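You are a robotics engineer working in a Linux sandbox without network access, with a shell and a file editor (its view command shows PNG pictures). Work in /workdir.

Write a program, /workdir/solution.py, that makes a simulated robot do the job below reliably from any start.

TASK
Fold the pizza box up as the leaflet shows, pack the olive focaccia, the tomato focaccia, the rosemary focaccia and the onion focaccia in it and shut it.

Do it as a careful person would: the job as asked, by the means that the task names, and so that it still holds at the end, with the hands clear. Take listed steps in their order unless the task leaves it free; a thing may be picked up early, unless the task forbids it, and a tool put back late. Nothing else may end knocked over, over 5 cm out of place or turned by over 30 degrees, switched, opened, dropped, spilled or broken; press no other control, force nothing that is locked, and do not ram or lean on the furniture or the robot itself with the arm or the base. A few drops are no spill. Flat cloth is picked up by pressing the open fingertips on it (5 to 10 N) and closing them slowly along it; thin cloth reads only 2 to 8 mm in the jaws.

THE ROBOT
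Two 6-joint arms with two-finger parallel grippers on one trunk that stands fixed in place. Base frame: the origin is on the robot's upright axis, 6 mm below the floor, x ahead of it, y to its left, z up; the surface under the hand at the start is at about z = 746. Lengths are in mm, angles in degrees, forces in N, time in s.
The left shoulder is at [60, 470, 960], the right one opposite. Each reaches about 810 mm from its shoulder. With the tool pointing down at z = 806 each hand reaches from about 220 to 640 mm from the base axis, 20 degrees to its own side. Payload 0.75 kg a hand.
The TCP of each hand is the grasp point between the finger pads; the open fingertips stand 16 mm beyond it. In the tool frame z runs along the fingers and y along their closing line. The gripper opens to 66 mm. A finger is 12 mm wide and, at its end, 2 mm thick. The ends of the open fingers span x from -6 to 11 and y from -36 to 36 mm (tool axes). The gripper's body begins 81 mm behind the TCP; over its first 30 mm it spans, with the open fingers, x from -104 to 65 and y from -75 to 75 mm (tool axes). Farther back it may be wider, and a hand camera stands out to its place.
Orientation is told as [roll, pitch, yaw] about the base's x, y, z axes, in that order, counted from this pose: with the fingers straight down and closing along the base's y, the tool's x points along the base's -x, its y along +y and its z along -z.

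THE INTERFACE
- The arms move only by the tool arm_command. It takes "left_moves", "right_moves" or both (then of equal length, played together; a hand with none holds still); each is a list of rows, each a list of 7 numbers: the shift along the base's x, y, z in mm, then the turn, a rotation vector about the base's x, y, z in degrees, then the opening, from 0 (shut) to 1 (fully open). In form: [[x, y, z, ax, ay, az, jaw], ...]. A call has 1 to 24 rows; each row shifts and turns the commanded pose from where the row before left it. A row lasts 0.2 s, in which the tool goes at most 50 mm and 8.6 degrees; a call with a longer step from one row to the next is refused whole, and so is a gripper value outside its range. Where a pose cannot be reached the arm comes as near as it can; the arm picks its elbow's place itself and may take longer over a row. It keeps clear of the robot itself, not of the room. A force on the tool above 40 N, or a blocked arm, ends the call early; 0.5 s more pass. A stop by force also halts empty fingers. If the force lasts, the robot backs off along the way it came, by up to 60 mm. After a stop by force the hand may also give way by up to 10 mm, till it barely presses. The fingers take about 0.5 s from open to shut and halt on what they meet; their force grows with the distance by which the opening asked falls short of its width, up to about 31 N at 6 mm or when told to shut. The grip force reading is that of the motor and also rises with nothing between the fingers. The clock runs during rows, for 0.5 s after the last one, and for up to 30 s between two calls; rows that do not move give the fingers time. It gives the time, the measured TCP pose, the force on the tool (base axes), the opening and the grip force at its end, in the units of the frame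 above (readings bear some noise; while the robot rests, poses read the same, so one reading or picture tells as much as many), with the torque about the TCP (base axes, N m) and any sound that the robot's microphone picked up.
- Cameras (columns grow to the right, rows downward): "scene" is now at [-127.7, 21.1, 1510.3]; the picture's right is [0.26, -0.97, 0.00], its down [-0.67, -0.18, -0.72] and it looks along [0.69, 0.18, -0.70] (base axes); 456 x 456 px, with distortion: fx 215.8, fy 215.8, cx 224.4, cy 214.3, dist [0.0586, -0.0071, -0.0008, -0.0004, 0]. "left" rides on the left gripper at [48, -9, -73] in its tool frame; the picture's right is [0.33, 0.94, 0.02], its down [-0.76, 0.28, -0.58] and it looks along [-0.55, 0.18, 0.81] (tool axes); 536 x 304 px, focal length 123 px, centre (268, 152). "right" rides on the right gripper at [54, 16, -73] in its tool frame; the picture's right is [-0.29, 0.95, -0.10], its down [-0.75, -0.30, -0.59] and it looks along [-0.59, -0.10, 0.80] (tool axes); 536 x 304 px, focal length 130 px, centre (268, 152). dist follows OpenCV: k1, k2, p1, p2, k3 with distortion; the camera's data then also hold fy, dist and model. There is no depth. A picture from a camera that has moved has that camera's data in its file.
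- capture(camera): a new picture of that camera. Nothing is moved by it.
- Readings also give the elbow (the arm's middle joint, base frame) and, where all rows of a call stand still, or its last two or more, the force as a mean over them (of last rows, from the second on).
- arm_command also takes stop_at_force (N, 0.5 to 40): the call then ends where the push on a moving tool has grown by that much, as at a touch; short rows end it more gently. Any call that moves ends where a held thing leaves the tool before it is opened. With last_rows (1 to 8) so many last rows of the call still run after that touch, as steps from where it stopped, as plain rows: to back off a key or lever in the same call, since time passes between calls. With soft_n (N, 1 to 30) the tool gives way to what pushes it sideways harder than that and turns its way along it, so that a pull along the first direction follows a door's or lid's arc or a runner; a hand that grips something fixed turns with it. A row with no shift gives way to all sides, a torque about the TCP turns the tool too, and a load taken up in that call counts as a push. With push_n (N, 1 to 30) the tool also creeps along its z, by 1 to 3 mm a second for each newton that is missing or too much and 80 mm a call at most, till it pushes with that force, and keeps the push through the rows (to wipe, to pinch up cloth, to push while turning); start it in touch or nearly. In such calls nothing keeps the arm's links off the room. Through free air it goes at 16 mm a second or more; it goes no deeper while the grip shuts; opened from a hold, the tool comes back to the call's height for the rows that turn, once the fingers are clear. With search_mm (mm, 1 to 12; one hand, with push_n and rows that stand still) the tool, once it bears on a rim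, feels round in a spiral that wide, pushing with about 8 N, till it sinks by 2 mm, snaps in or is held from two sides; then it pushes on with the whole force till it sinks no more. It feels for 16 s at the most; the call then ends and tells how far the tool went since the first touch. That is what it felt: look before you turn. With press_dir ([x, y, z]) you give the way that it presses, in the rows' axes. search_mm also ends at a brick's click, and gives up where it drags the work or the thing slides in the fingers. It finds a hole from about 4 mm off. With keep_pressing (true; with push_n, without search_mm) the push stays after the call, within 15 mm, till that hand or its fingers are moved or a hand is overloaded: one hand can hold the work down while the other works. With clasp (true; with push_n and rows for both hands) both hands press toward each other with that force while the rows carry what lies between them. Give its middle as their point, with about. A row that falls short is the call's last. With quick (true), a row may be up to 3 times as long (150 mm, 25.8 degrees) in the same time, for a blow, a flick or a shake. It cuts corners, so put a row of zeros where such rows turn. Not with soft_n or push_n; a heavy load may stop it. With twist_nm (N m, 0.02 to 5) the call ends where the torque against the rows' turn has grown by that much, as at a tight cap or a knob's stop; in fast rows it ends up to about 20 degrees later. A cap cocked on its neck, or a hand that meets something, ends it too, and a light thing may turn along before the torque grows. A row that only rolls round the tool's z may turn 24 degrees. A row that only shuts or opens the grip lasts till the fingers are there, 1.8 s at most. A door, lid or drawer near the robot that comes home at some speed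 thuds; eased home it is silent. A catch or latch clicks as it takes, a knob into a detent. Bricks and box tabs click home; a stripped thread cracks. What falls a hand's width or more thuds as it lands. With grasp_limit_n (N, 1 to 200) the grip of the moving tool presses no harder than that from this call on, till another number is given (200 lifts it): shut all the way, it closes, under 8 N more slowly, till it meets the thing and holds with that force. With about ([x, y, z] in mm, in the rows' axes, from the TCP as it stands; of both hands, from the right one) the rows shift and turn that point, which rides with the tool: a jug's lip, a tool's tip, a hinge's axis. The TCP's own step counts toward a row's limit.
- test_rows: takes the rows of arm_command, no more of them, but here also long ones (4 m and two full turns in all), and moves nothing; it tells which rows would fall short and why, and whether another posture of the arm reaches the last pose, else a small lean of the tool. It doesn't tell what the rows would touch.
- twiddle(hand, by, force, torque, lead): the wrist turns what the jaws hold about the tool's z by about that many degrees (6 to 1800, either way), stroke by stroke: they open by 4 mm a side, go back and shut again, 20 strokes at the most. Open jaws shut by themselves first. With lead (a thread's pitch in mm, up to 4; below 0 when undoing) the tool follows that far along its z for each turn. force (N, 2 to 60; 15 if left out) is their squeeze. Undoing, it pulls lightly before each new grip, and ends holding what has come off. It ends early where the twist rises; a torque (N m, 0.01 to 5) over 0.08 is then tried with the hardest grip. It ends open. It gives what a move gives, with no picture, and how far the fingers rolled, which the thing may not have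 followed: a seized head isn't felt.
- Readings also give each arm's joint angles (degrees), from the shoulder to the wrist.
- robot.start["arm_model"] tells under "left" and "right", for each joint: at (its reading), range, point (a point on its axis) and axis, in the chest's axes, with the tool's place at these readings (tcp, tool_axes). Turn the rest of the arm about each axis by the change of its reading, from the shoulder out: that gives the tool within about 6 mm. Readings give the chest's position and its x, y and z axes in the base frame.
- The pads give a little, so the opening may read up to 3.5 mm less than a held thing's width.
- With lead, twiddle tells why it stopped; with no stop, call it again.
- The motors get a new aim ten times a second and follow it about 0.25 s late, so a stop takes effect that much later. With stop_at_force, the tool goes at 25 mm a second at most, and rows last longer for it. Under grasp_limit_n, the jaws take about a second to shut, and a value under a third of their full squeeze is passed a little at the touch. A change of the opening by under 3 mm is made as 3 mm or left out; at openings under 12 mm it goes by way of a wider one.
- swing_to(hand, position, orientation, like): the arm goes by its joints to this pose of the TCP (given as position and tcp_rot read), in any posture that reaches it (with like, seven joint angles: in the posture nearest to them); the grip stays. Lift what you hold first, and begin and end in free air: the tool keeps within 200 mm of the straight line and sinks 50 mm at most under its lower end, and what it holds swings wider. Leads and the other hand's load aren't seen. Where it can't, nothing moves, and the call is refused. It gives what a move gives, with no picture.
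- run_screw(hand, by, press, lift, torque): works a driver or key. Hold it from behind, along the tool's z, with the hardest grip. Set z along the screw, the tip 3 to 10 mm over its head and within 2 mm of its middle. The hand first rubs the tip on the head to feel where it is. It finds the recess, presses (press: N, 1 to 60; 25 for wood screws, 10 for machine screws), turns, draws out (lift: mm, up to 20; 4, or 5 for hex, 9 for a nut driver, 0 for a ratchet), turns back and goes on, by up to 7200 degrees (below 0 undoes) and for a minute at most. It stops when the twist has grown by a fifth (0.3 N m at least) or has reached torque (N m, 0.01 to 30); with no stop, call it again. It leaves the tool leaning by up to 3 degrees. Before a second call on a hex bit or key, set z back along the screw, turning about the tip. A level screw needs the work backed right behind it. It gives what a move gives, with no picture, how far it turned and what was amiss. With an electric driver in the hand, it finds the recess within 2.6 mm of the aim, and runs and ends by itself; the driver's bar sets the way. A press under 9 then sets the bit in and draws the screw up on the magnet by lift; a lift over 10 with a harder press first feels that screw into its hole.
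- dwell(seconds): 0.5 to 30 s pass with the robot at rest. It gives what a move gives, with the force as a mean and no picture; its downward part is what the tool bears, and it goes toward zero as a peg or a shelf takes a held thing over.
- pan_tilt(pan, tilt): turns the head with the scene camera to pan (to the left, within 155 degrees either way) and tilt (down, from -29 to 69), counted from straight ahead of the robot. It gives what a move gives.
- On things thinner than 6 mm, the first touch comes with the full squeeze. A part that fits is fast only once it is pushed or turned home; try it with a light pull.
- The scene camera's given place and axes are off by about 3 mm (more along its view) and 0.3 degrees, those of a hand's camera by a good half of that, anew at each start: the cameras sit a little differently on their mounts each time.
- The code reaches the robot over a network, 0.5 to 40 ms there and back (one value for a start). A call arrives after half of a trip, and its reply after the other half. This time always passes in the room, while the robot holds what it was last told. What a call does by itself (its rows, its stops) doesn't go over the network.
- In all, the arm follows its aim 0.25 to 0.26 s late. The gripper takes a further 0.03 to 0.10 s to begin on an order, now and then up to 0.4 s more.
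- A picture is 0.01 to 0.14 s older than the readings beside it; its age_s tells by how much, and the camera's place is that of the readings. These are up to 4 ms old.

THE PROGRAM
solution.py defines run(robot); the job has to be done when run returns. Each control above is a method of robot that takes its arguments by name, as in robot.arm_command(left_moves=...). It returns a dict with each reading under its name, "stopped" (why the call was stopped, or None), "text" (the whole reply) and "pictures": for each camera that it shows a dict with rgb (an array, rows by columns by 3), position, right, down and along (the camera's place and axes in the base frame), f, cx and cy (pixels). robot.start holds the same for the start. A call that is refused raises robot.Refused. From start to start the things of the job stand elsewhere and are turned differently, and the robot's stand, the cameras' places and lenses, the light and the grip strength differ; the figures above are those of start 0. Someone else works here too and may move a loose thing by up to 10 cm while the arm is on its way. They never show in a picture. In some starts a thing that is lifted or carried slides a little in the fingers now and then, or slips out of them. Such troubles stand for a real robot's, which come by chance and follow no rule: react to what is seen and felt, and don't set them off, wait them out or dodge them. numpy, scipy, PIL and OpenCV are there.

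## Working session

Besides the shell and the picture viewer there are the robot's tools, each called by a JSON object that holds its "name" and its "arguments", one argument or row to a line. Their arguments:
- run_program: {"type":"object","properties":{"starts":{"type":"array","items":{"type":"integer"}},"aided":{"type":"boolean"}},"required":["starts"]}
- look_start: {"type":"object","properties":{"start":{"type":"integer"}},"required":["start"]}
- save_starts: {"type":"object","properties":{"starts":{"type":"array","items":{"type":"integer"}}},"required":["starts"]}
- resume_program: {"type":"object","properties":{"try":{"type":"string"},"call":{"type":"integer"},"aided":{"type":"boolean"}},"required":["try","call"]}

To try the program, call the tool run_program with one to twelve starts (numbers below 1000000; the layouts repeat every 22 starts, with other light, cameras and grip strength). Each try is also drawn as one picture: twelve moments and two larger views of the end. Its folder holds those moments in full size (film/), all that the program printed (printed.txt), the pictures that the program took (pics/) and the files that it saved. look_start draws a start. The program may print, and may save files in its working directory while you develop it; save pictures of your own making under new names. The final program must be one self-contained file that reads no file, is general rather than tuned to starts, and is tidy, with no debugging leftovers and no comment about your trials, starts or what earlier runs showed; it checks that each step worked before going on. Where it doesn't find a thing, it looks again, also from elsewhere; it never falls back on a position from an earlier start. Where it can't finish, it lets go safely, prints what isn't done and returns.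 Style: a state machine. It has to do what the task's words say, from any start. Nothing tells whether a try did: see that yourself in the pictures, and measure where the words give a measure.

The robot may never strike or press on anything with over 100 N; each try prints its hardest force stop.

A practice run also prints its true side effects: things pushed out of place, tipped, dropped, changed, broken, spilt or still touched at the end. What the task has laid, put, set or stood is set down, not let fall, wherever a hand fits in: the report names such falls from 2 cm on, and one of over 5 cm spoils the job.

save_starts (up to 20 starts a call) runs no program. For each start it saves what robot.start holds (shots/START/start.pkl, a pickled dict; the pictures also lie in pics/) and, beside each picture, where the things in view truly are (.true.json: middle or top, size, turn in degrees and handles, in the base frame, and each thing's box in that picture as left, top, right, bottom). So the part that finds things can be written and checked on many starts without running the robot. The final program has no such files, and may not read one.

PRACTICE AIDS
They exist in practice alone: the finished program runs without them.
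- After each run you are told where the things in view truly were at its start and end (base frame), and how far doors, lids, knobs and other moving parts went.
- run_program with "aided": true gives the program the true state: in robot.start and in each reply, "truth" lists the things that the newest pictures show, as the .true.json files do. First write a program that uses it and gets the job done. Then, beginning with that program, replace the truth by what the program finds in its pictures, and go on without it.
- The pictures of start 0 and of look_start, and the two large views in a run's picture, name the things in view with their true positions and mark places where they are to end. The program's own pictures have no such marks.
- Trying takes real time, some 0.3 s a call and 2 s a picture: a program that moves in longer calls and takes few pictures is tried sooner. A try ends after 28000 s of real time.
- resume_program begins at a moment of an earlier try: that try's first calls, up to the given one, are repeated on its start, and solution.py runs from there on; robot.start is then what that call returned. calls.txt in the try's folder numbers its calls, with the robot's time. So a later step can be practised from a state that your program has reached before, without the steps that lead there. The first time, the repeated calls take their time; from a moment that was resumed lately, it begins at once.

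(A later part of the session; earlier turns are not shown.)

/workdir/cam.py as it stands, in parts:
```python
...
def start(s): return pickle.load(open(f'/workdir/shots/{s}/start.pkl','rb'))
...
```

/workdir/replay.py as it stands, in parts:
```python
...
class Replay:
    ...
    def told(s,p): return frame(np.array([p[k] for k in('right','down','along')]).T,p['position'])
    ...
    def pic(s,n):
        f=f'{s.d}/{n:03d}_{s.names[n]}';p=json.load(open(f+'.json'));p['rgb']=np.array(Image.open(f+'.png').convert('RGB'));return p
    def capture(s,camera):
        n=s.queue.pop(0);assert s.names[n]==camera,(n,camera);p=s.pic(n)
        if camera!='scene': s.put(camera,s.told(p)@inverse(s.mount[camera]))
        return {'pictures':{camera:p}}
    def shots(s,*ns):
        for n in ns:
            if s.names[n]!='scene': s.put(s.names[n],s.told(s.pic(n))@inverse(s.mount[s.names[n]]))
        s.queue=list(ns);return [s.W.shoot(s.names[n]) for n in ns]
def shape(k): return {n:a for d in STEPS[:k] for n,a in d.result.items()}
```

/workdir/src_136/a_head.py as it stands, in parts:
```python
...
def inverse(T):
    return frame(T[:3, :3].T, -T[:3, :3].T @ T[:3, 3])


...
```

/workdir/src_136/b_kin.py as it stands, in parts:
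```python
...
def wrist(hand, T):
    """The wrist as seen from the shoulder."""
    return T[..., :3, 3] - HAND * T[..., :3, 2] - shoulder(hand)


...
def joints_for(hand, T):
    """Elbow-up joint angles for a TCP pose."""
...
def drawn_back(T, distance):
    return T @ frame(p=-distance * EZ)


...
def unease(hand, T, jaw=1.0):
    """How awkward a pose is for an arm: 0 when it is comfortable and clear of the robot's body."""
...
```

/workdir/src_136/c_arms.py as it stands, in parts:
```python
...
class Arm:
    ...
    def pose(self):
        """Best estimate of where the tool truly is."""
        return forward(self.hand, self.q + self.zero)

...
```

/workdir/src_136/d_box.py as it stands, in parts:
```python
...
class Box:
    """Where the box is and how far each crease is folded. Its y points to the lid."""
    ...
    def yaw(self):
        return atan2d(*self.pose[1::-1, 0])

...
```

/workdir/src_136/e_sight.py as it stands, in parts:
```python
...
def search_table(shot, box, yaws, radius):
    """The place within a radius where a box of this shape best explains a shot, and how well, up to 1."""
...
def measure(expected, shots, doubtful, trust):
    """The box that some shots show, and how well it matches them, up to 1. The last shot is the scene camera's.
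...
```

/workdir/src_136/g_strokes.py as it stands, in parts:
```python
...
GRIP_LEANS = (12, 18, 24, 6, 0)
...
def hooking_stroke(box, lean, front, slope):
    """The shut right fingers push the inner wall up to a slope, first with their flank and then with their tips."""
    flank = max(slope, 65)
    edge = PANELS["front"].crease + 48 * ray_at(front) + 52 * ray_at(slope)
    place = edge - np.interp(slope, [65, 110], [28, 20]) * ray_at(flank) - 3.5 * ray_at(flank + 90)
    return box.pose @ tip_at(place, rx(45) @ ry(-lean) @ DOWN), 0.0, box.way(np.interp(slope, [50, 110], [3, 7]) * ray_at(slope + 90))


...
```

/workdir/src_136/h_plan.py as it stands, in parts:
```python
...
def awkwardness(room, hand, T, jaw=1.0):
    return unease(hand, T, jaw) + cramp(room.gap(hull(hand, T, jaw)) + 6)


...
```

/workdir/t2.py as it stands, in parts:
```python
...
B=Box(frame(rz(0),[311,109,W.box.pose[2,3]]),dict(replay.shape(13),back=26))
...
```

```bash
cd /workdir; cat replay.py; echo ------; cat res2.py; echo -----; cat pm.py; echo ----; cat src/x_dev.py; cat mk.sh mkq.sh tr_on.txt; ls runs/136_start176/pics | grep png | wc -l;  ls runs/136_start176/pics | grep png | tail -70 | tr '\n' ' '
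```

```text
"""rebuilds shots of a final-build run from its pictures"""
from lv import *
import json,os
exec(open('/workdir/src/i_worker.py').read())
def note(*a,**k): pass
class Replay:
    def __init__(s,run):
        s.d=f"/workdir/runs/{run.replace('_','_start')}/pics";s.start=pickle.load(open(f"/workdir/shots/{run.split('_')[1]}/start.pkl",'rb'))
        s.names={int(f.split('_')[0]):f.split('_')[1][:-4] for f in os.listdir(s.d) if f.endswith('png') and f[:3]!='000'};s.ns=sorted(s.names)
        s.W=W=Worker(s);s.mount={}
        for h in SIDE: s.mount[h]=inverse(W.arms[h].reading)@s.told(s.start['pictures'][h])
        first=[n for n in s.ns if s.names[n]=='scene'][0];s.queue=[n for n in s.ns if n>=first][:19]
        for h in SIDE: s.put(h,frame(attitude(-25*SIDE[h]),[310,400*SIDE[h],965]))
        W.travel=W.park=lambda *a,**k:0;W.varied_views=lambda h:[0]*9
        scene=W.shoot('scene');W.box,_=search_table(scene,W.box,range(-180,180,4),400);W.calibrate(scene);W.room=Room(scene,W.box)
    def told(s,p): return frame(np.array([p[k] for k in('right','down','along')]).T,p['position'])
    def put(s,h,T): a=s.W.arms[h];a.reading=T;a.q=joints_for(h,T)
    def pic(s,n):
        f=f'{s.d}/{n:03d}_{s.names[n]}';p=json.load(open(f+'.json'));p['rgb']=np.array(Image.open(f+'.png').convert('RGB'));return p
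    def capture(s,camera):
        n=s.queue.pop(0);assert s.names[n]==camera,(n,camera);p=s.pic(n)
        if camera!='scene': s.put(camera,s.told(p)@inverse(s.mount[camera]))
        return {'pictures':{camera:p}}
    def shots(s,*ns):
        for n in ns:
            if s.names[n]!='scene': s.put(s.names[n],s.told(s.pic(n))@inverse(s.mount[s.names[n]]))
        s.queue=list(ns);return [s.W.shoot(s.names[n]) for n in ns]
def shape(k): return {n:a for d in STEPS[:k] for n,a in d.result.items()}
------
"""res2.py RUN N STEP FILLED LOOKPICS: appends a state rebuilt from a final-build run's pictures"""
import sys,base64,zlib,replay
from replay import *
R=Replay(sys.argv[1]);W=R.W;n,step,filled=map(int,sys.argv[2:5]);ns=eval(sys.argv[5])
sh=R.shots(*ns);B=search_table(sh[-1],Box(W.box.pose,shape(step)),range(-60,40,4),300)[0];B,m=measure(B,sh,{},3);print(B.pose[:2,3],B.yaw(),m)
W.room.pieces=None
m=zlib.compress(pickle.dumps(dict(arms={h:dict(zero=W.arms[h].zero) for h in SIDE},box=(B.pose,B.angle),off=np.eye(4),angles={},things={},pose=None,
  job=dict(mounts=W.mounts,tints=W.tints,number=step,filled=set(SLOTS[:filled])),room={k:v for k,v in W.room.__dict__.items() if k not in('distance','height')})))
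open('/workdir/state.txt','w').write(f'\nRESUME=({n},{base64.b85encode(m)!r})\n')
-----
"""pm.py RUNDIR from to [cams]: montage of a run's pics"""
import sys,glob,os,json,numpy as np,cv2
from PIL import Image
d=glob.glob(f'/workdir/runs/{sys.argv[1].replace("_","_start")}')[0];W=eval('np.r_[%s]'%sys.argv[2]);ims=[]
for f in sorted(glob.glob(d+'/pics/*.png')):
    n,c=os.path.basename(f)[:-4].split('_')
    if int(n) in W and (len(sys.argv)<4 or c[0] in sys.argv[3]):
        im=np.array(Image.open(f).convert('RGB'))
        if c=='scene': im=cv2.resize(im[160:330,100:400],(536,304),interpolation=cv2.INTER_CUBIC)
        else: im=im[::-1,::-1]
        im=(255*(im/255.)**.8).astype('uint8').copy();cv2.putText(im,f'{n} {c}',(4,296),0,.55,(255,255,0),2);ims.append(im)
print(d,len(ims));ims+=[ims[0]*0]*(-len(ims)%3)
Image.fromarray(np.vstack([np.hstack(ims[i:i+3]) for i in range(0,len(ims),3)])).save('/workdir/pics/m.png')
----
def wrap(a, period=360.0):
    return (a + period / 2) % period - period / 2
_furnish=Room.furnish
def _f(self,pieces,*a):
    self.pieces=pieces;_furnish(self,pieces,*a)
Room.furnish=_f
import pickle
np.set_printoptions(precision=0,suppress=True,linewidth=200)
SH={'front wall':'front','wall top':'top','inner wall':'inner','left front ear':'near front ear','right front ear':'far front ear','left side':'near side','right side':'far side','back wall':'back','left back ear':'near back ear','right back ear':'far back ear','lid':'lid','left lid wing':'near wing','right lid wing':'far wing','lid flap':'flap'}
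def short(k): return ''.join(w[0] for w in k.split()) if ' ' in k else k
PIV={'front':(0,-81.5),'near side':(-101.5,0),'far side':(101.5,0),'back':(0,81.5)}
class Spy:
    def __init__(s,r):
        s.r=r;s.start=r.start;s.Refused=r.Refused;s.last=r.start;s.truth=[];s.log=[];s.n=0;s.things={};s.angles={};s.pose=None;s.tr(r.start);s.said={}
    def tr(s,o):
        if 'truth' not in o: return
        s.truth=o['truth'];s.angles.update({SH[t['name'][10:]]:t['now'] for t in s.truth if 'now' in t})
        T={t['name']:t for t in s.truth};s.things.update(T)
        if 'pizza box' not in T: return
        b=T['pizza box'];A=[(0,0)];B=[b['centre'][:2]];s.tilt=b['tilt']
        for n,t in T.items():
            k=SH.get(n[10:])
            if k in PIV: A.append(PIV[k]);B.append(t['pivot'][:2])
        A=np.array(A);B=np.array(B);a=A-A.mean(0);c=B-B.mean(0)
        s.yaw=y=atan2d((a[:,0]*c[:,1]-a[:,1]*c[:,0]).sum(),(a*c).sum()) if len(A)>2 else b['yaw']
        s.pose=frame(rz(y),[*(B.mean(0)-rz(y)[:2,:2]@A.mean(0)),b['centre'][2]-.3])
        if 'pizza box lid' in T and 'pizza box back wall' not in T:
            p=apply(inverse(s.pose),T['pizza box lid']['pivot']);s.angles['back']=atan2d(p[2],p[1]-81.5)
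            p=apply(inverse(s.pose),T['pizza box lid']['centre']);l=s.angles['lid'];s.angles['back']=atan2d(p[2],p[1]-81.5)-atan2d(76.4*sind(l),48.2+76.4*cosd(l))
    def __getattr__(s,n):
        def f(**kw):
            o=getattr(s.r,n)(**kw);s.n+=1
            if 'left_position' in o: s.last=o
            s.tr(o)
            for k,v in o.items():
                if not any(w in k for w in('left_','right_','chest','head','allow','truth','pictures','text','taken','so far')) and k not in('t','stopped'): say(f'   !! {s.n} {k} {v}')
            s.log.append((n,kw,{k:v for k,v in o.items() if k!='text'},s.last,s.pose,dict(s.angles)));return o
        return f
    def state(s):
        ch={k:v for k,v in s.angles.items() if abs(v-s.said.get(k,0))>=1};s.said.update(ch)
        return (f"{s.pose[:2,3]}y{s.yaw:.0f}"+(f" tilt{s.tilt:.0f} " if s.tilt>.5 else ' ') if s.pose is not None else '')+' '.join(f'{short(k)}={v:.0f}' for k,v in sorted(ch.items()))
LOUD=[0];QUIET=[0];PEEK=[0];AID=[0];DETAIL=[];LOOKS=[];SHOTS={};OFF=[np.eye(4)]
def say(t,loud=0):
    t=' '.join(t.replace('. ',' ').replace('.]',']').split()).replace('[ ','[');DETAIL.append(t)
    if loud or LOUD[0]: print(t)
def food(): return {n[:2]:(OFF[0]@frame(rz(t['yaw']),t['centre']),t) for n,t in S.things.items() if n.endswith('focaccia') and 'goal' not in n}
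def note(tag,h=None,peek=0,**k):
    t=''
    if peek and PEEK[0]: S.capture(camera=OTHER[h]);S.capture(camera='scene') if PEEK[0]>1 else 0
    if tag is not None and not isinstance(tag,str): tag=str(tag)
    if tag=='shot': k['shot'].n=S.n;SHOTS[S.n]=dict(pose=k['shot'].pose,robot=J.arms.balls(),food=food(),level=J.box.pose[2,3]);return
    if tag=='calibrated':
        x=k['x'];B=J.box.pose@frame(rz(x[3]),x[:3])
        if S.pose is not None: OFF[0]=B@inverse(S.pose);t=f'off{B[:3,3]-S.pose[:3,3]}'
        say(f"#{S.n} CAL {t} L{x[10:16]} R{x[22:28]} {np.percentile(np.abs(np.concatenate(k['misses'])),70):.2f}",1);return
    if tag=='mark':
        A.wait(.5);mark()
        if J.number>=LAST[0]: raise Halt
        return
    if tag=='did': S.said.update(dict.fromkeys(STEPS[J.number].result,999));tag=f'DID {J.number} {STEPS[J.number].skill}'
    if tag in('look','glance'):
        true=Box(OFF[0]@S.pose,S.angles) if S.pose is not None else None
        LOOKS.append(dict(n=[s.n for s in k['shots']],expect=(J.box.pose,J.box.angle),true=true and (true.pose,true.angle),tilt=getattr(S,'tilt',0),busy=set(J.busy),step=J.number,tag=tag,doubtful=k['doubtful'],trust=k['trust'],est=(k['box'].pose,k['box'].angle)))
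        B=k['box'];t=f"#{S.n} {tag} m{k['match']:.2f} "
        if true:
            E=inverse(true.pose)@B.pose;t+=f"e{E[:2,3]}{atan2d(E[1,0],E[0,0]):.1f} "+' '.join(f'{short(n)}={B.angle[n]:.0f}/{true.angle[n]:.0f}' for n in PANELS if abs(B.angle[n]-true.angle[n])>6 and true.angle[n]>-5)
            if AID[0]: true.pose[2,3]=J.box.pose[2,3];B.pose,B.angle=true.pose,true.angle
        else: t+=f"{B.pose[:2,3]}{B.yaw():.0f} "+' '.join(f'{short(n)}={B.angle[n]:.0f}' for n in [*k['doubtful'],*B.springy()])
        say(t)
        return
    if tag=='piece':
        P=k.pop('piece');N,(F,_)=min(food().items() or [('?',(P,0))],key=lambda f:apart(f[1][0],P));D=inverse(F)@P;t=f'{N} err{D[:3,3]} {wrap(atan2d(D[1,0],D[0,0]),180):.0f}'
    if tag=='seat':
        a=J.arms['right'];N,(F,tr)=min(food().items() or [('?',(a.pose,{}))],key=lambda f:apart(f[1][0],a.pose));d=F[:3,3]-a.tip();ahead=unit(np.cross(a.pose[:3,1],EZ))
        t=f"{N} rel{np.array([d@ahead,d[2]])} t{tr.get('tilt')} w{a.width}"
    if tag=='foot':
        P=k.pop('foot');N,(F,tr)=min(food().items() or [('?',(P,{}))],key=lambda f:apart(f[1][0],P));t=f"{N} err{(inverse(P)@F)[:3,3]} yaw{atan2d(P[1,0],P[0,0]):.0f}"
    if k.pop('food',0):
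        for n,(F,tr) in food().items():
            D=inverse(J.box.pose)@F
            if abs(D[1,3])<120: t+=f" {n}{D[:3,3]}{wrap(atan2d(D[1,0],D[0,0])-90,180):.0f}"+(f"t{tr['tilt']}" if tr['tilt'] else '')
    if h:
        a=J.arms[h];B=inverse(J.box.pose);t+=f'{h[0]}{apply(B,a.tip())} off{apply(B,a.tip())-apply(B@a.goal,TIP)} F{B[:3,:3]@a.force} w{a.width:.0f}'
    t+=''.join(f' {a}={np.round(b,1)}' for a,b in k.items())
    say(f'#{S.n} {tag} {t} {S.state()}',tag[:2].isupper() and tag not in('GRASP','SET') and (not QUIET[0] or tag[:3]=='TRO'))
MARKS={}
def mark():
    MARKS[S.n]=pickle.dumps(dict(arms={h:A[h].__dict__ for h in SIDE},box=(J.box.pose,J.box.angle),off=OFF[0],angles=S.angles,things=S.things,pose=S.pose,
        job={k:v for k,v in J.__dict__.items() if k not in('robot','arms','box','room','planner')},room={k:v for k,v in J.room.__dict__.items() if k not in('distance',)}))
RESUME=None
def run(robot):
    global S,A,J
    import zlib,base64
    S=Spy(robot);J=Job(S);A=J.arms
    if RESUME:
        m=pickle.loads(zlib.decompress(base64.b85decode(RESUME[1])));S.n=RESUME[0];S.log=[None]*S.n
        for h in SIDE: A[h].__dict__.update(m['arms'][h])
        J.box=Box(*m['box']);OFF[0]=m['off'];S.angles=m['angles'];S.said=dict(S.angles);S.things=m['things'];S.pose=m['pose'];J.__dict__.update(m['job'])
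        J.room=Room.__new__(Room);J.room.__dict__.update(m['room']);J.room.furnish(J.room.pieces)
    try: trial()
    except Trouble as e: S.capture(camera='scene');note('TROUBLE '+str(e)[:90])
    finally:
        if QUIET[0]: print([l for l in DETAIL if ' DID ' in l or ' CAL ' in l][-1:])
        for l in S.log:
            for p in (l[2].get('pictures',{}) if l else {}).values(): p['rgb']=cv2.imencode('.png',p['rgb'])[1]
        pickle.dump(dict(log=S.log,looks=LOOKS,shots=SHOTS,marks={n:zlib.compress(m) for n,m in MARKS.items()}),open('log.pkl','wb'));open('detail.txt','w').write('\n'.join(DETAIL)+'\n')
class Halt(Exception): pass
LAST=[99]
def steps(last=99):
    LAST[0]=last
    if J.room: J.planner=Planner(J.room)
    try: J.run(State.PLACE if J.room else State.SURVEY)
    except Halt: pass
#!/bin/bash
cd /workdir; cat src/[a-x]_*.py - > solution.py; python3 -m py_compile solution.py
#!/bin/bash
./mk.sh <<'E'

def trial():
    global TRIES
    TRIES=4;QUIET[0]=1;steps()
E

def trial():
    global TRIES
    TRIES=4
    A.anchor(*SIDE)
    J.planner=Planner(J.room)
    J.run(State.WORK)
139
311_scene.png 336_left.png 340_left.png 341_right.png 342_scene.png 345_right.png 346_scene.png 368_left.png 369_right.png 370_scene.png 374_left.png 378_left.png 379_right.png 380_scene.png 383_right.png 384_scene.png 405_left.png 406_right.png 407_scene.png 411_left.png 415_left.png 416_right.png 417_scene.png 419_right.png 420_scene.png 439_left.png 440_right.png 441_scene.png 445_left.png 449_left.png 450_right.png 451_scene.png 456_left.png 457_scene.png 469_left.png 470_right.png 471_scene.png 474_right.png 475_scene.png 500_left.png 504_left.png 505_right.png 506_scene.png 514_right.png 515_scene.png 547_left.png 548_right.png 549_scene.png 552_left.png 555_left.png 556_right.png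 557_scene.png 563_left.png 564_right.png 565_scene.png 573_left.png 574_right.png 575_scene.png 583_left.png 584_right.png 585_scene.png 593_left.png 594_right.png 595_scene.png 601_left.png 605_left.png 606_right.png 607_scene.png 611_right.png 612_scene.png 
```

{"name": "save_starts", "arguments": {
  "starts": [176,163]
}}

```text
shots/176: start.pkl, pics/000_scene.true.json, pics/000_right.true.json, pics/000_left.true.json
shots/163: start.pkl, pics/000_scene.true.json, pics/000_right.true.json, pics/000_left.true.json
```

```bash
cd /workdir; python3 pm.py 136_176 "340:347,368:371,439:442,445:458,469:476" | tail -1
```

```text
/workdir/runs/136_start176 22
```

View /workdir/pics/m.png

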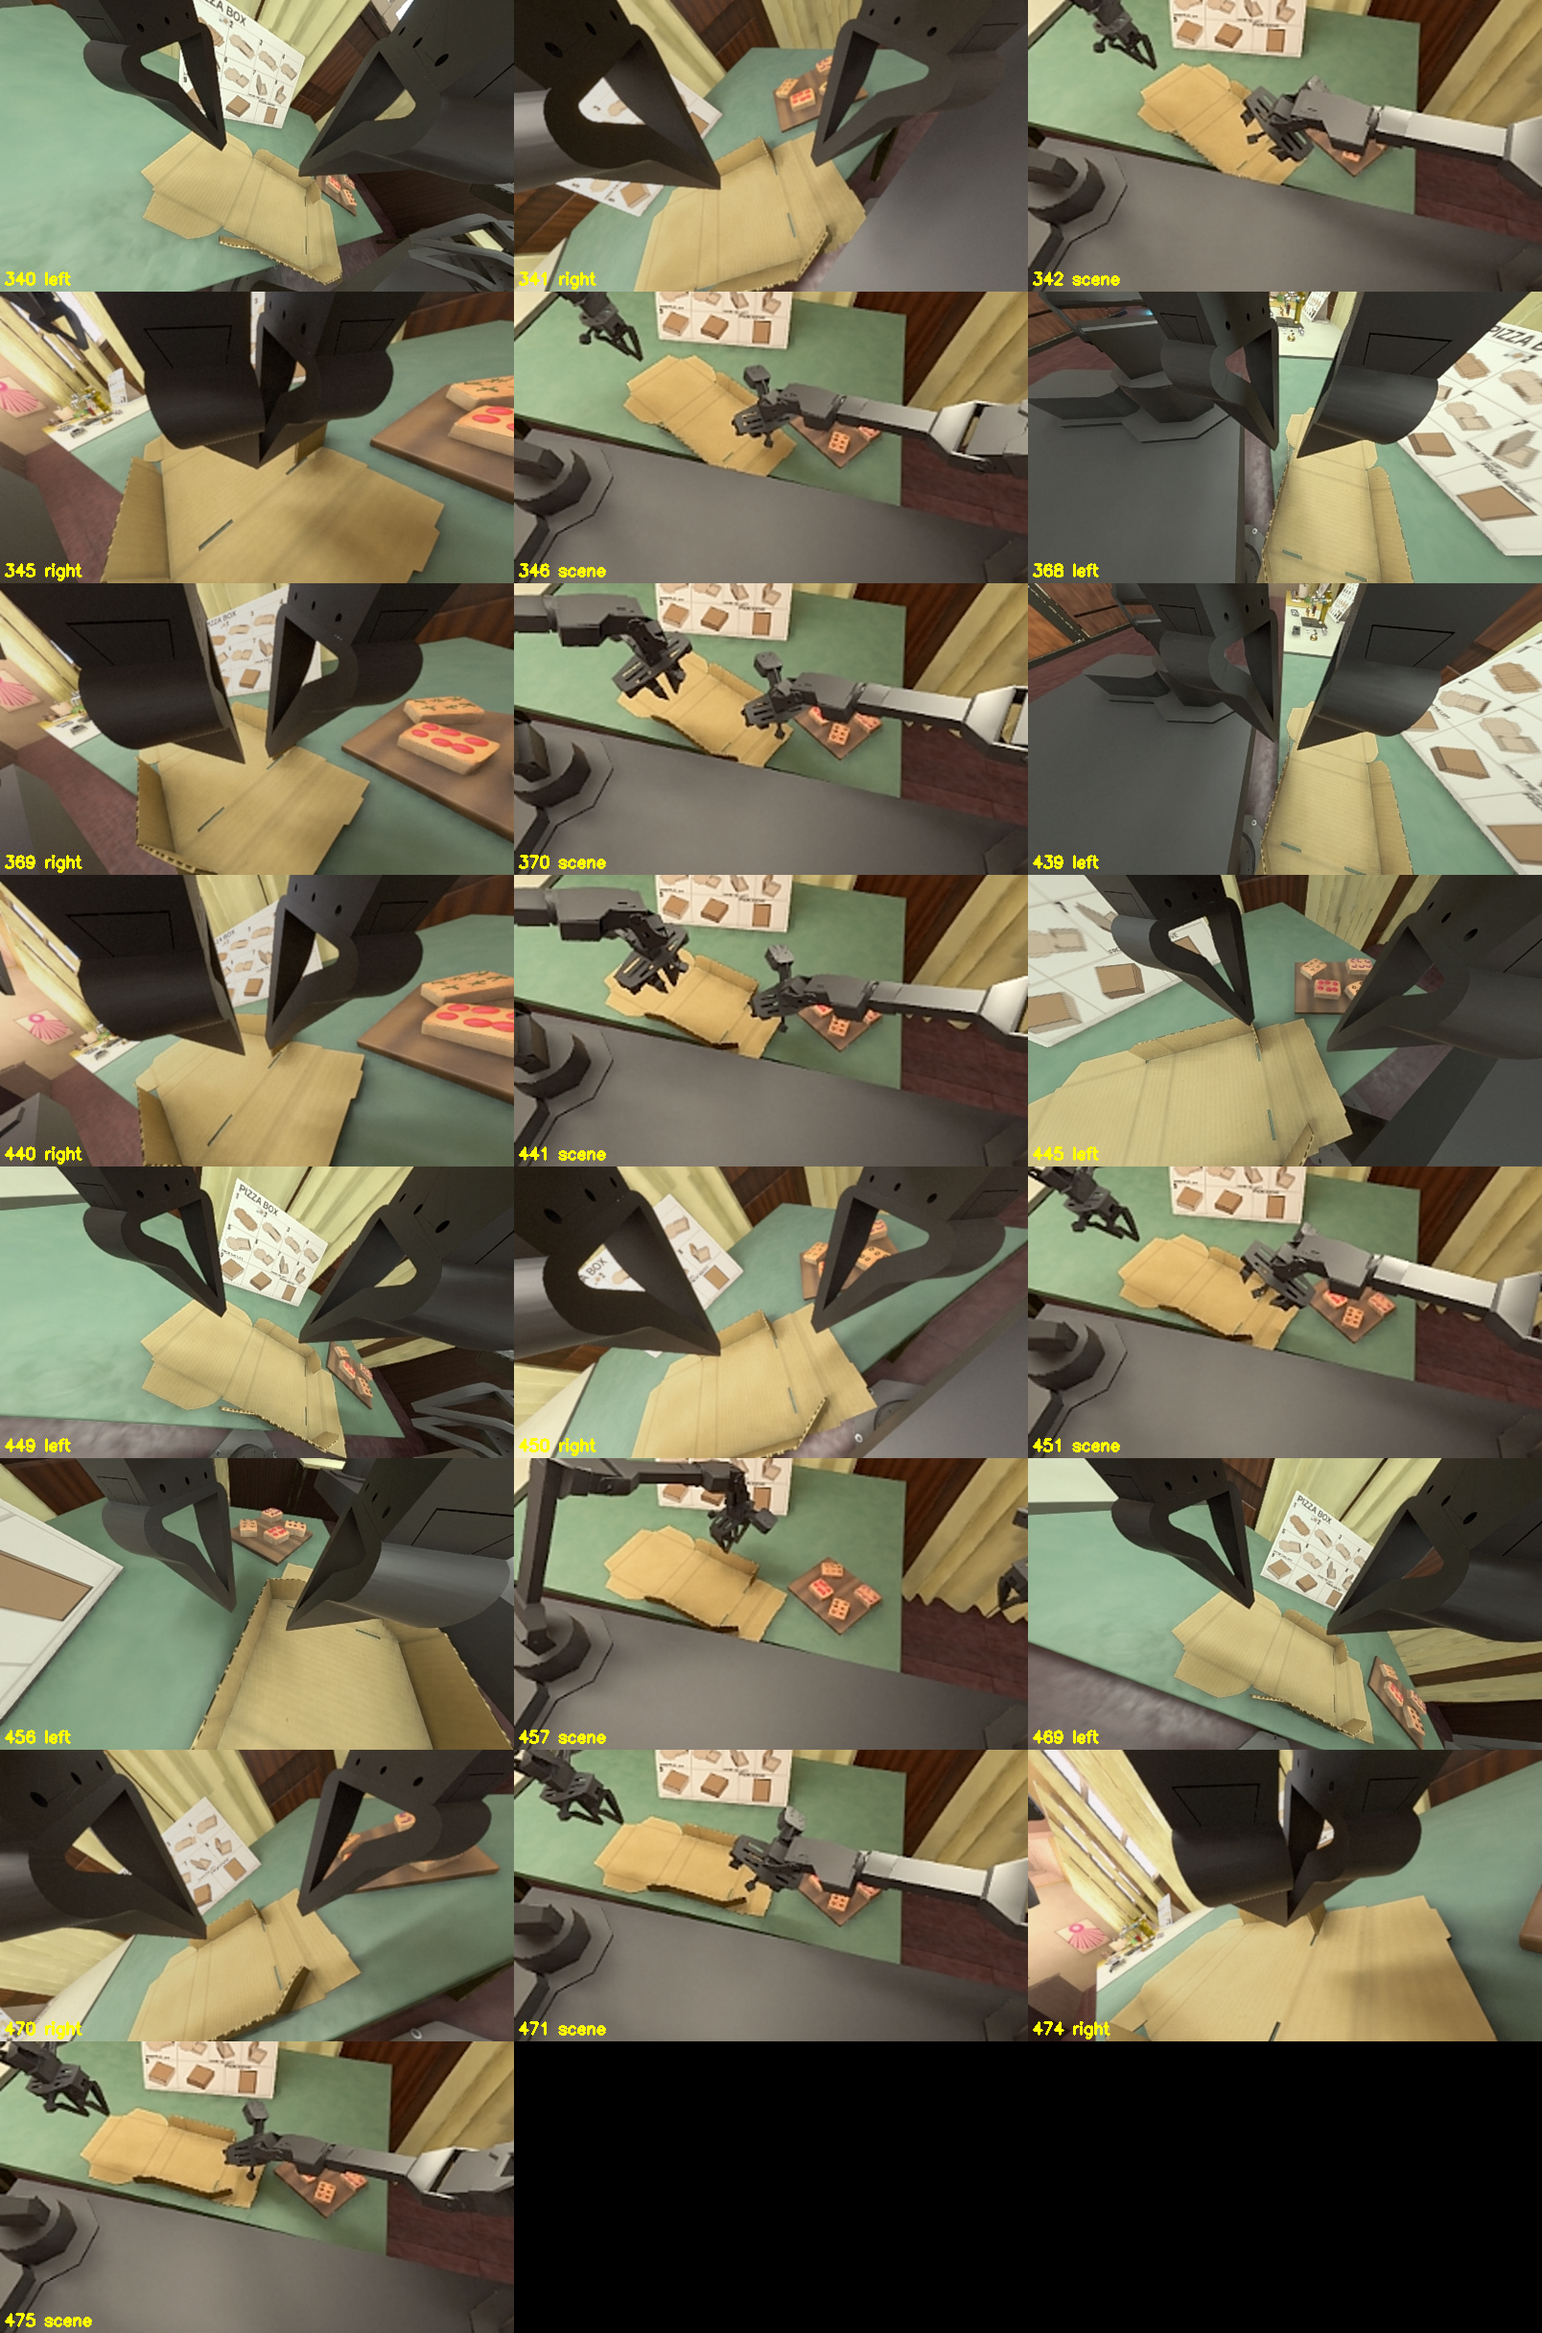

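```bash
cd /workdir; python3 pm.py 136_176 "504:507,514:516,547:550,555:558,563:566,605:608,611:613" | tail -1; cat > /tmp/a.py <<'E'
import sys; sys.path.insert(0,'/workdir')
from replay import *
np.set_printoptions(precision=0,suppress=True,linewidth=200)
R=Replay('136_176')
for n in R.ns:
    h=R.names[n]
    if n>330 and h!='scene':
        T=R.told(R.pic(n))@inverse(R.mount[h]);print(n,h,T[:3,3],joints_for(h,T),round(np.linalg.norm(wrist(h,T))))
print(R.W.arms['right'].zero,R.W.arms['left'].zero)
E
python3 /tmp/a.py; sed -n '455,500p' runs/136_start176/calls.txt | tr '\n' ';'
```

```text
/workdir/runs/136_start176 19
336 left [360.  94. 934.] [51. 26. 77.  0. 75. -1.] 508
340 left [343. 389. 977.] [ -3.  -9. 121.  30.  74. -44.] 348
341 right [234.  94. 933.] [ 75.  32.  72. -10.  50. 111.] 522
345 right [292.  99. 834.] [67. 45. 68.  5. 43. 29.] 533
368 left [243. 276. 965.] [ 49. -16. 125.  -3.  68. 109.] 329
369 right [283.  73. 863.] [67. 37. 77.  2. 41. 32.] 510
374 left [312.  90. 901.] [56. 31. 76.  1. 84. -1.] 512
378 left [334. 400. 979.] [ -6. -12. 124.  30.  73. -43.] 336
379 right [248.  98. 933.] [ 74.  33.  70. -10.  50. 106.] 529
383 right [299. 100. 830.] [67. 42. 78.  3. 25. 30.] 505
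405 left [240. 275. 969.] [ 51. -16. 125.  -5.  70. 117.] 332
406 right [286.  69. 865.] [67. 32. 89.  3. 23. 31.] 472
411 left [319.  94. 904.] [55. 31. 76.  1. 83. -1.] 511
415 left [325. 411. 981.] [ -8. -15. 126.  30.  73. -41.] 325
416 right [253. 103. 939.] [73. 34. 67. -6. 52. 99.] 537
419 right [306. 110. 831.] [67. 44. 75.  3. 27. 31.] 516
439 left [237. 277. 967.] [ 51. -16. 125.  -5.  70. 121.] 331
440 right [295.  73. 863.] [66. 34. 86.  2. 25. 33.] 481
445 left [325. 100. 904.] [54. 31. 76.  1. 83. -1.] 511
449 left [309. 417. 981.] [-10. -19. 130.  30.  73. -39.] 308
450 right [260. 103. 939.] [71. 35. 66. -3. 51. 93.] 537
456 left [439. 196. 843.] [ 35.  36.  79.   2.  73. -74.] 502
469 left [304. 424. 979.] [-12. -24. 134.  30.  68. -29.] 291
470 right [279. 100. 922.] [ 72.  33.  75. -14.  39.  89.] 514
474 right [370. 122. 829.] [62. 49. 69.  3. 18. 31.] 531
500 left [377. 133. 916.] [46. 27. 79.  1. 78. -1.] 502
504 left [306. 425. 978.] [-12. -23. 134.  31.  68. -30.] 291
505 right [281.  99. 921.] [ 71.  33.  75. -13.  39.  88.] 515
514 right [357.  20. 831.] [ 59.  33. 101.  27.   1.  48.] 430
547 left [361. 227. 882.] [ 17.  11. 130.  77.  48. -44.] 306
548 right [349.  20. 882.] [ 59.  26. 105. 128.   3. -53.] 416
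552 left [394. 156. 913.] [43. 31. 74.  0. 85. -0.] 517
555 left [303. 458. 979.] [-20. -22. 133.  30.  71. -36.] 296
556 right [ 104.  178. 1176.] [ 74.  29.  71. 116.  49. -42.] 524
563 left [303. 458. 981.] [-20. -23. 133.  30.  72. -36.] 296
564 right [404.  98. 940.] [  58.   37.   89.  175.   21. -103.] 472
573 left [303. 458. 982.] [-20. -23. 133.  30.  71. -37.] 295
574 right [409.  81. 908.] [  57.   37.   90.  175.   13. -104.] 469
583 left [303. 458. 984.] [-20. -24. 133.  30.  71. -37.] 295
584 right [411.  63. 882.] [  56.   37.   90.  176.    6. -106.] 467
593 left [302. 457. 985.] [-20. -24. 133.  30.  72. -37.] 295
594 right [413.  45. 862.] [  56.   37.   91. -154.    1. -138.] 466
601 left [389. 148. 912.] [44. 31. 73.  0. 86. -0.] 519
605 left [299. 453. 978.] [-19. -23. 134.  30.  71. -35.] 292
606 right [  97.  174. 1172.] [ 75.  28.  74. 117.  47. -42.] 516
611 right [482.  -1. 873.] [  55.   40.   93. -128.   30. -158.] 458
[ 1.  0. -1. -4.  1.  0.] [ 0.  0. -0. -0. -3.  0.]
455 932.1 s arm_command;456 934.0 s arm_command;457 939.1 s arm_command;458 944.5 s arm_command;459 946.4 s arm_command;460 946.5 s capture;461 950.9 s arm_command;462 956.5 s arm_command;463 957.6 s arm_command;464 957.6 s capture;465 957.7 s capture;466 957.7 s capture;467 966.0 s arm_command;468 966.7 s arm_command;469 967.6 s swing_to;470 968.3 s arm_command;471 969.1 s swing_to;472 969.8 s arm_command;473 970.7 s swing_to;474 970.7 s capture;475 970.7 s capture;476 973.5 s arm_command;477 974.9 s arm_command;478 975.6 s arm_command;479 976.4 s swing_to;480 981.4 s arm_command;481 983.1 s arm_command;482 983.9 s arm_command;483 984.6 s arm_command;484 986.3 s arm_command;485 988.5 s arm_command;486 989.2 s arm_command;487 990.5 s arm_command;488 991.3 s arm_command;489 992.6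 s arm_command;490 993.3 s arm_command;491 996.9 s dwell;492 998.6 s arm_command;493 999.7 s arm_command;494 1000.5 s swing_to;495 1001.5 s swing_to;496 1002.2 s arm_command;497 1003.0 s swing_to;498 1003.9 s swing_to;499 1004.6 s arm_command;500 1005.4 s swing_to;
```

View /workdir/pics/m.png

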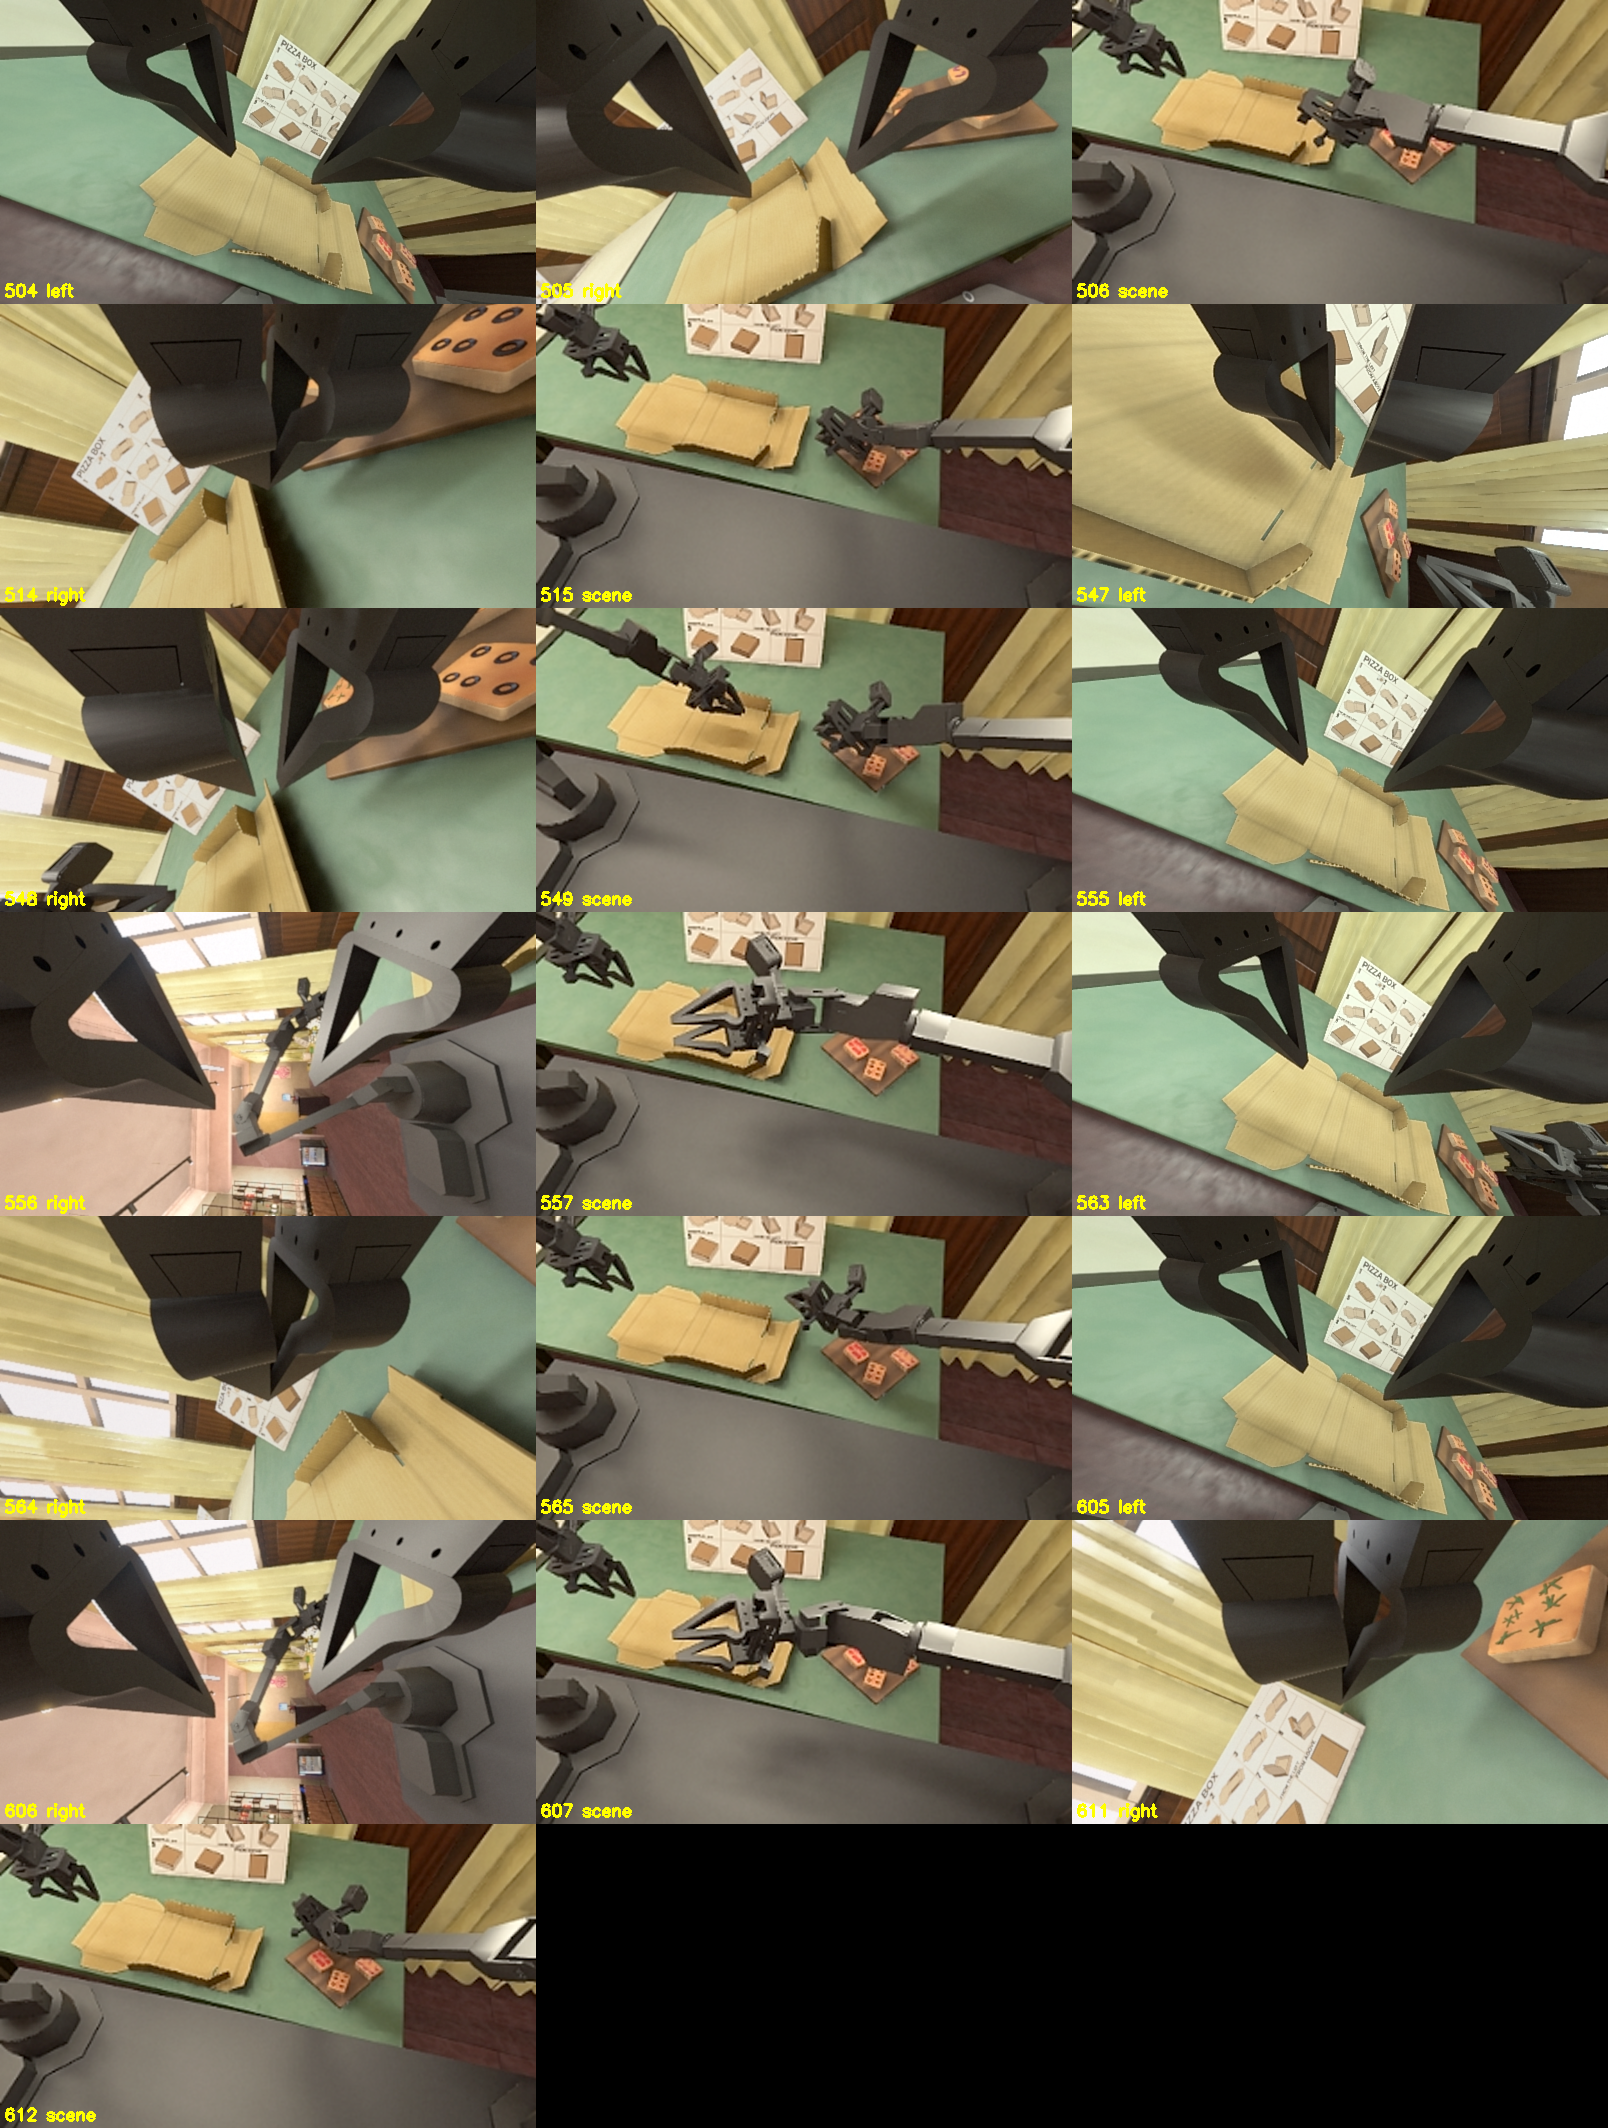

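```bash
cd /workdir; sed -n '296,326p' runs/136_start176/calls.txt | tr '\n' ';'; echo; sed -n '340,360p' runs/136_start176/calls.txt | tr '\n' ';'; cat > solution.py <<'E'
def run(robot):
    print({k:v for k,v in robot.start.items() if k not in('pictures','text','truth','arm_model')})
    for c in ('left','right','scene'):
        o=robot.capture(camera=c)
    print([(t['name'],t['centre'],t.get('now'),t.get('tilt')) for t in o.get('truth',[]) if 'box' in t['name']])
E
cat > /tmp/a.py <<'E'
import sys; sys.path.insert(0,'/workdir')
from replay import *
np.set_printoptions(precision=0,suppress=True,linewidth=200)
R=Replay('136_176');W=R.W
sh=R.shots(504,505,506);B=search_table(sh[-1],Box(W.box.pose,shape(5)),range(-60,40,4),300)[0];B,m=measure(B,sh,{},3);print(B.pose[:3,3],B.yaw(),m,B.angle)
for lean in GRIP_LEANS:
    P=np.array([drawn_back(hooking_stroke(B,lean,35,32)[0],55),hooking_stroke(B,lean,35,32)[0]]+[hooking_stroke(B,lean,10,s)[0] for s in (35,53,90,135)])
    print(lean,joints_for('right',P)[:,3:5].T.tolist().__repr__()[:0],joints_for('right',P)[:,3],joints_for('right',P)[:,4],awkwardness(W.room,'right',P) if hasattr(W.room,'distance') else unease('right',P))
E
python3 /tmp/a.py
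```

```text
296 624.3 s arm_command;297 625.2 s arm_command;298 625.3 s capture;299 629.5 s arm_command;300 635.1 s arm_command;301 636.2 s arm_command;302 636.2 s capture;303 636.3 s capture;304 636.3 s capture;305 645.0 s arm_command;306 645.7 s arm_command;307 645.7 s capture;308 645.8 s capture;309 648.1 s arm_command;310 648.8 s arm_command;311 649.5 s arm_command;312 651.1 s arm_command;313 653.0 s arm_command;314 654.1 s arm_command;315 655.1 s arm_command;316 660.5 s arm_command;317 662.2 s arm_command;318 663.0 s arm_command;319 667.1 s arm_command;320 669.8 s arm_command;321 671.4 s arm_command;322 672.1 s swing_to;323 672.9 s swing_to;324 673.6 s arm_command;325 674.5 s arm_command;326 677.9 s arm_command;
340 707.6 s capture;341 707.6 s capture;342 714.9 s arm_command;343 715.6 s arm_command;344 715.7 s capture;345 715.7 s capture;346 717.9 s arm_command;347 718.6 s arm_command;348 719.3 s arm_command;349 720.9 s arm_command;350 722.8 s arm_command;351 723.9 s arm_command;352 729.3 s arm_command;353 730.0 s arm_command;354 731.8 s arm_command;355 732.5 s arm_command;356 736.0 s arm_command;357 738.1 s arm_command;358 739.9 s arm_command;359 740.6 s swing_to;360 741.4 s swing_to;[385. 242. 749.] -3.4964448194212694 0.719754024878074 {'base': 0.0, 'front': np.float64(31.180794212182324), 'top': 0.0, 'inner': 0.0, 'back': 0.0, 'lid': 0.0, 'flap': 0.0, 'far side': np.float64(79.72134025131605), 'far front ear': 86, 'far back ear': 0.0, 'far wing': 0.0, 'near side': np.float64(81.05027942358439), 'near front ear': 86, 'near back ear': 0.0, 'near wing': 0.0}
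12  [77. 69. 85. 67. 45. 32.] [10. 10.  9.  9. 11. 13.] [ 8. 45. 86. 38.  6.  2.]
18  [142.  97. 150.  90.   6.  -2.] [2. 1. 3. 1. 4. 8.] [19. 36. 76. 33. 16. 10.]
24  [-127. -117. -134. -115.  -78.  -56.] [ 9.  7.  8.  7.  7. 10.] [10. 21. 35. 19. 12.  8.]
6  [68. 64. 72. 64. 52. 43.] [19. 18. 17. 18. 19. 21.] [ 0. 51. 99. 53.  0.  2.]
0  [63. 62. 67. 61. 54. 47.] [28. 27. 26. 26. 28. 30.] [  0.  67. 109.  70.   5.   4.]
```

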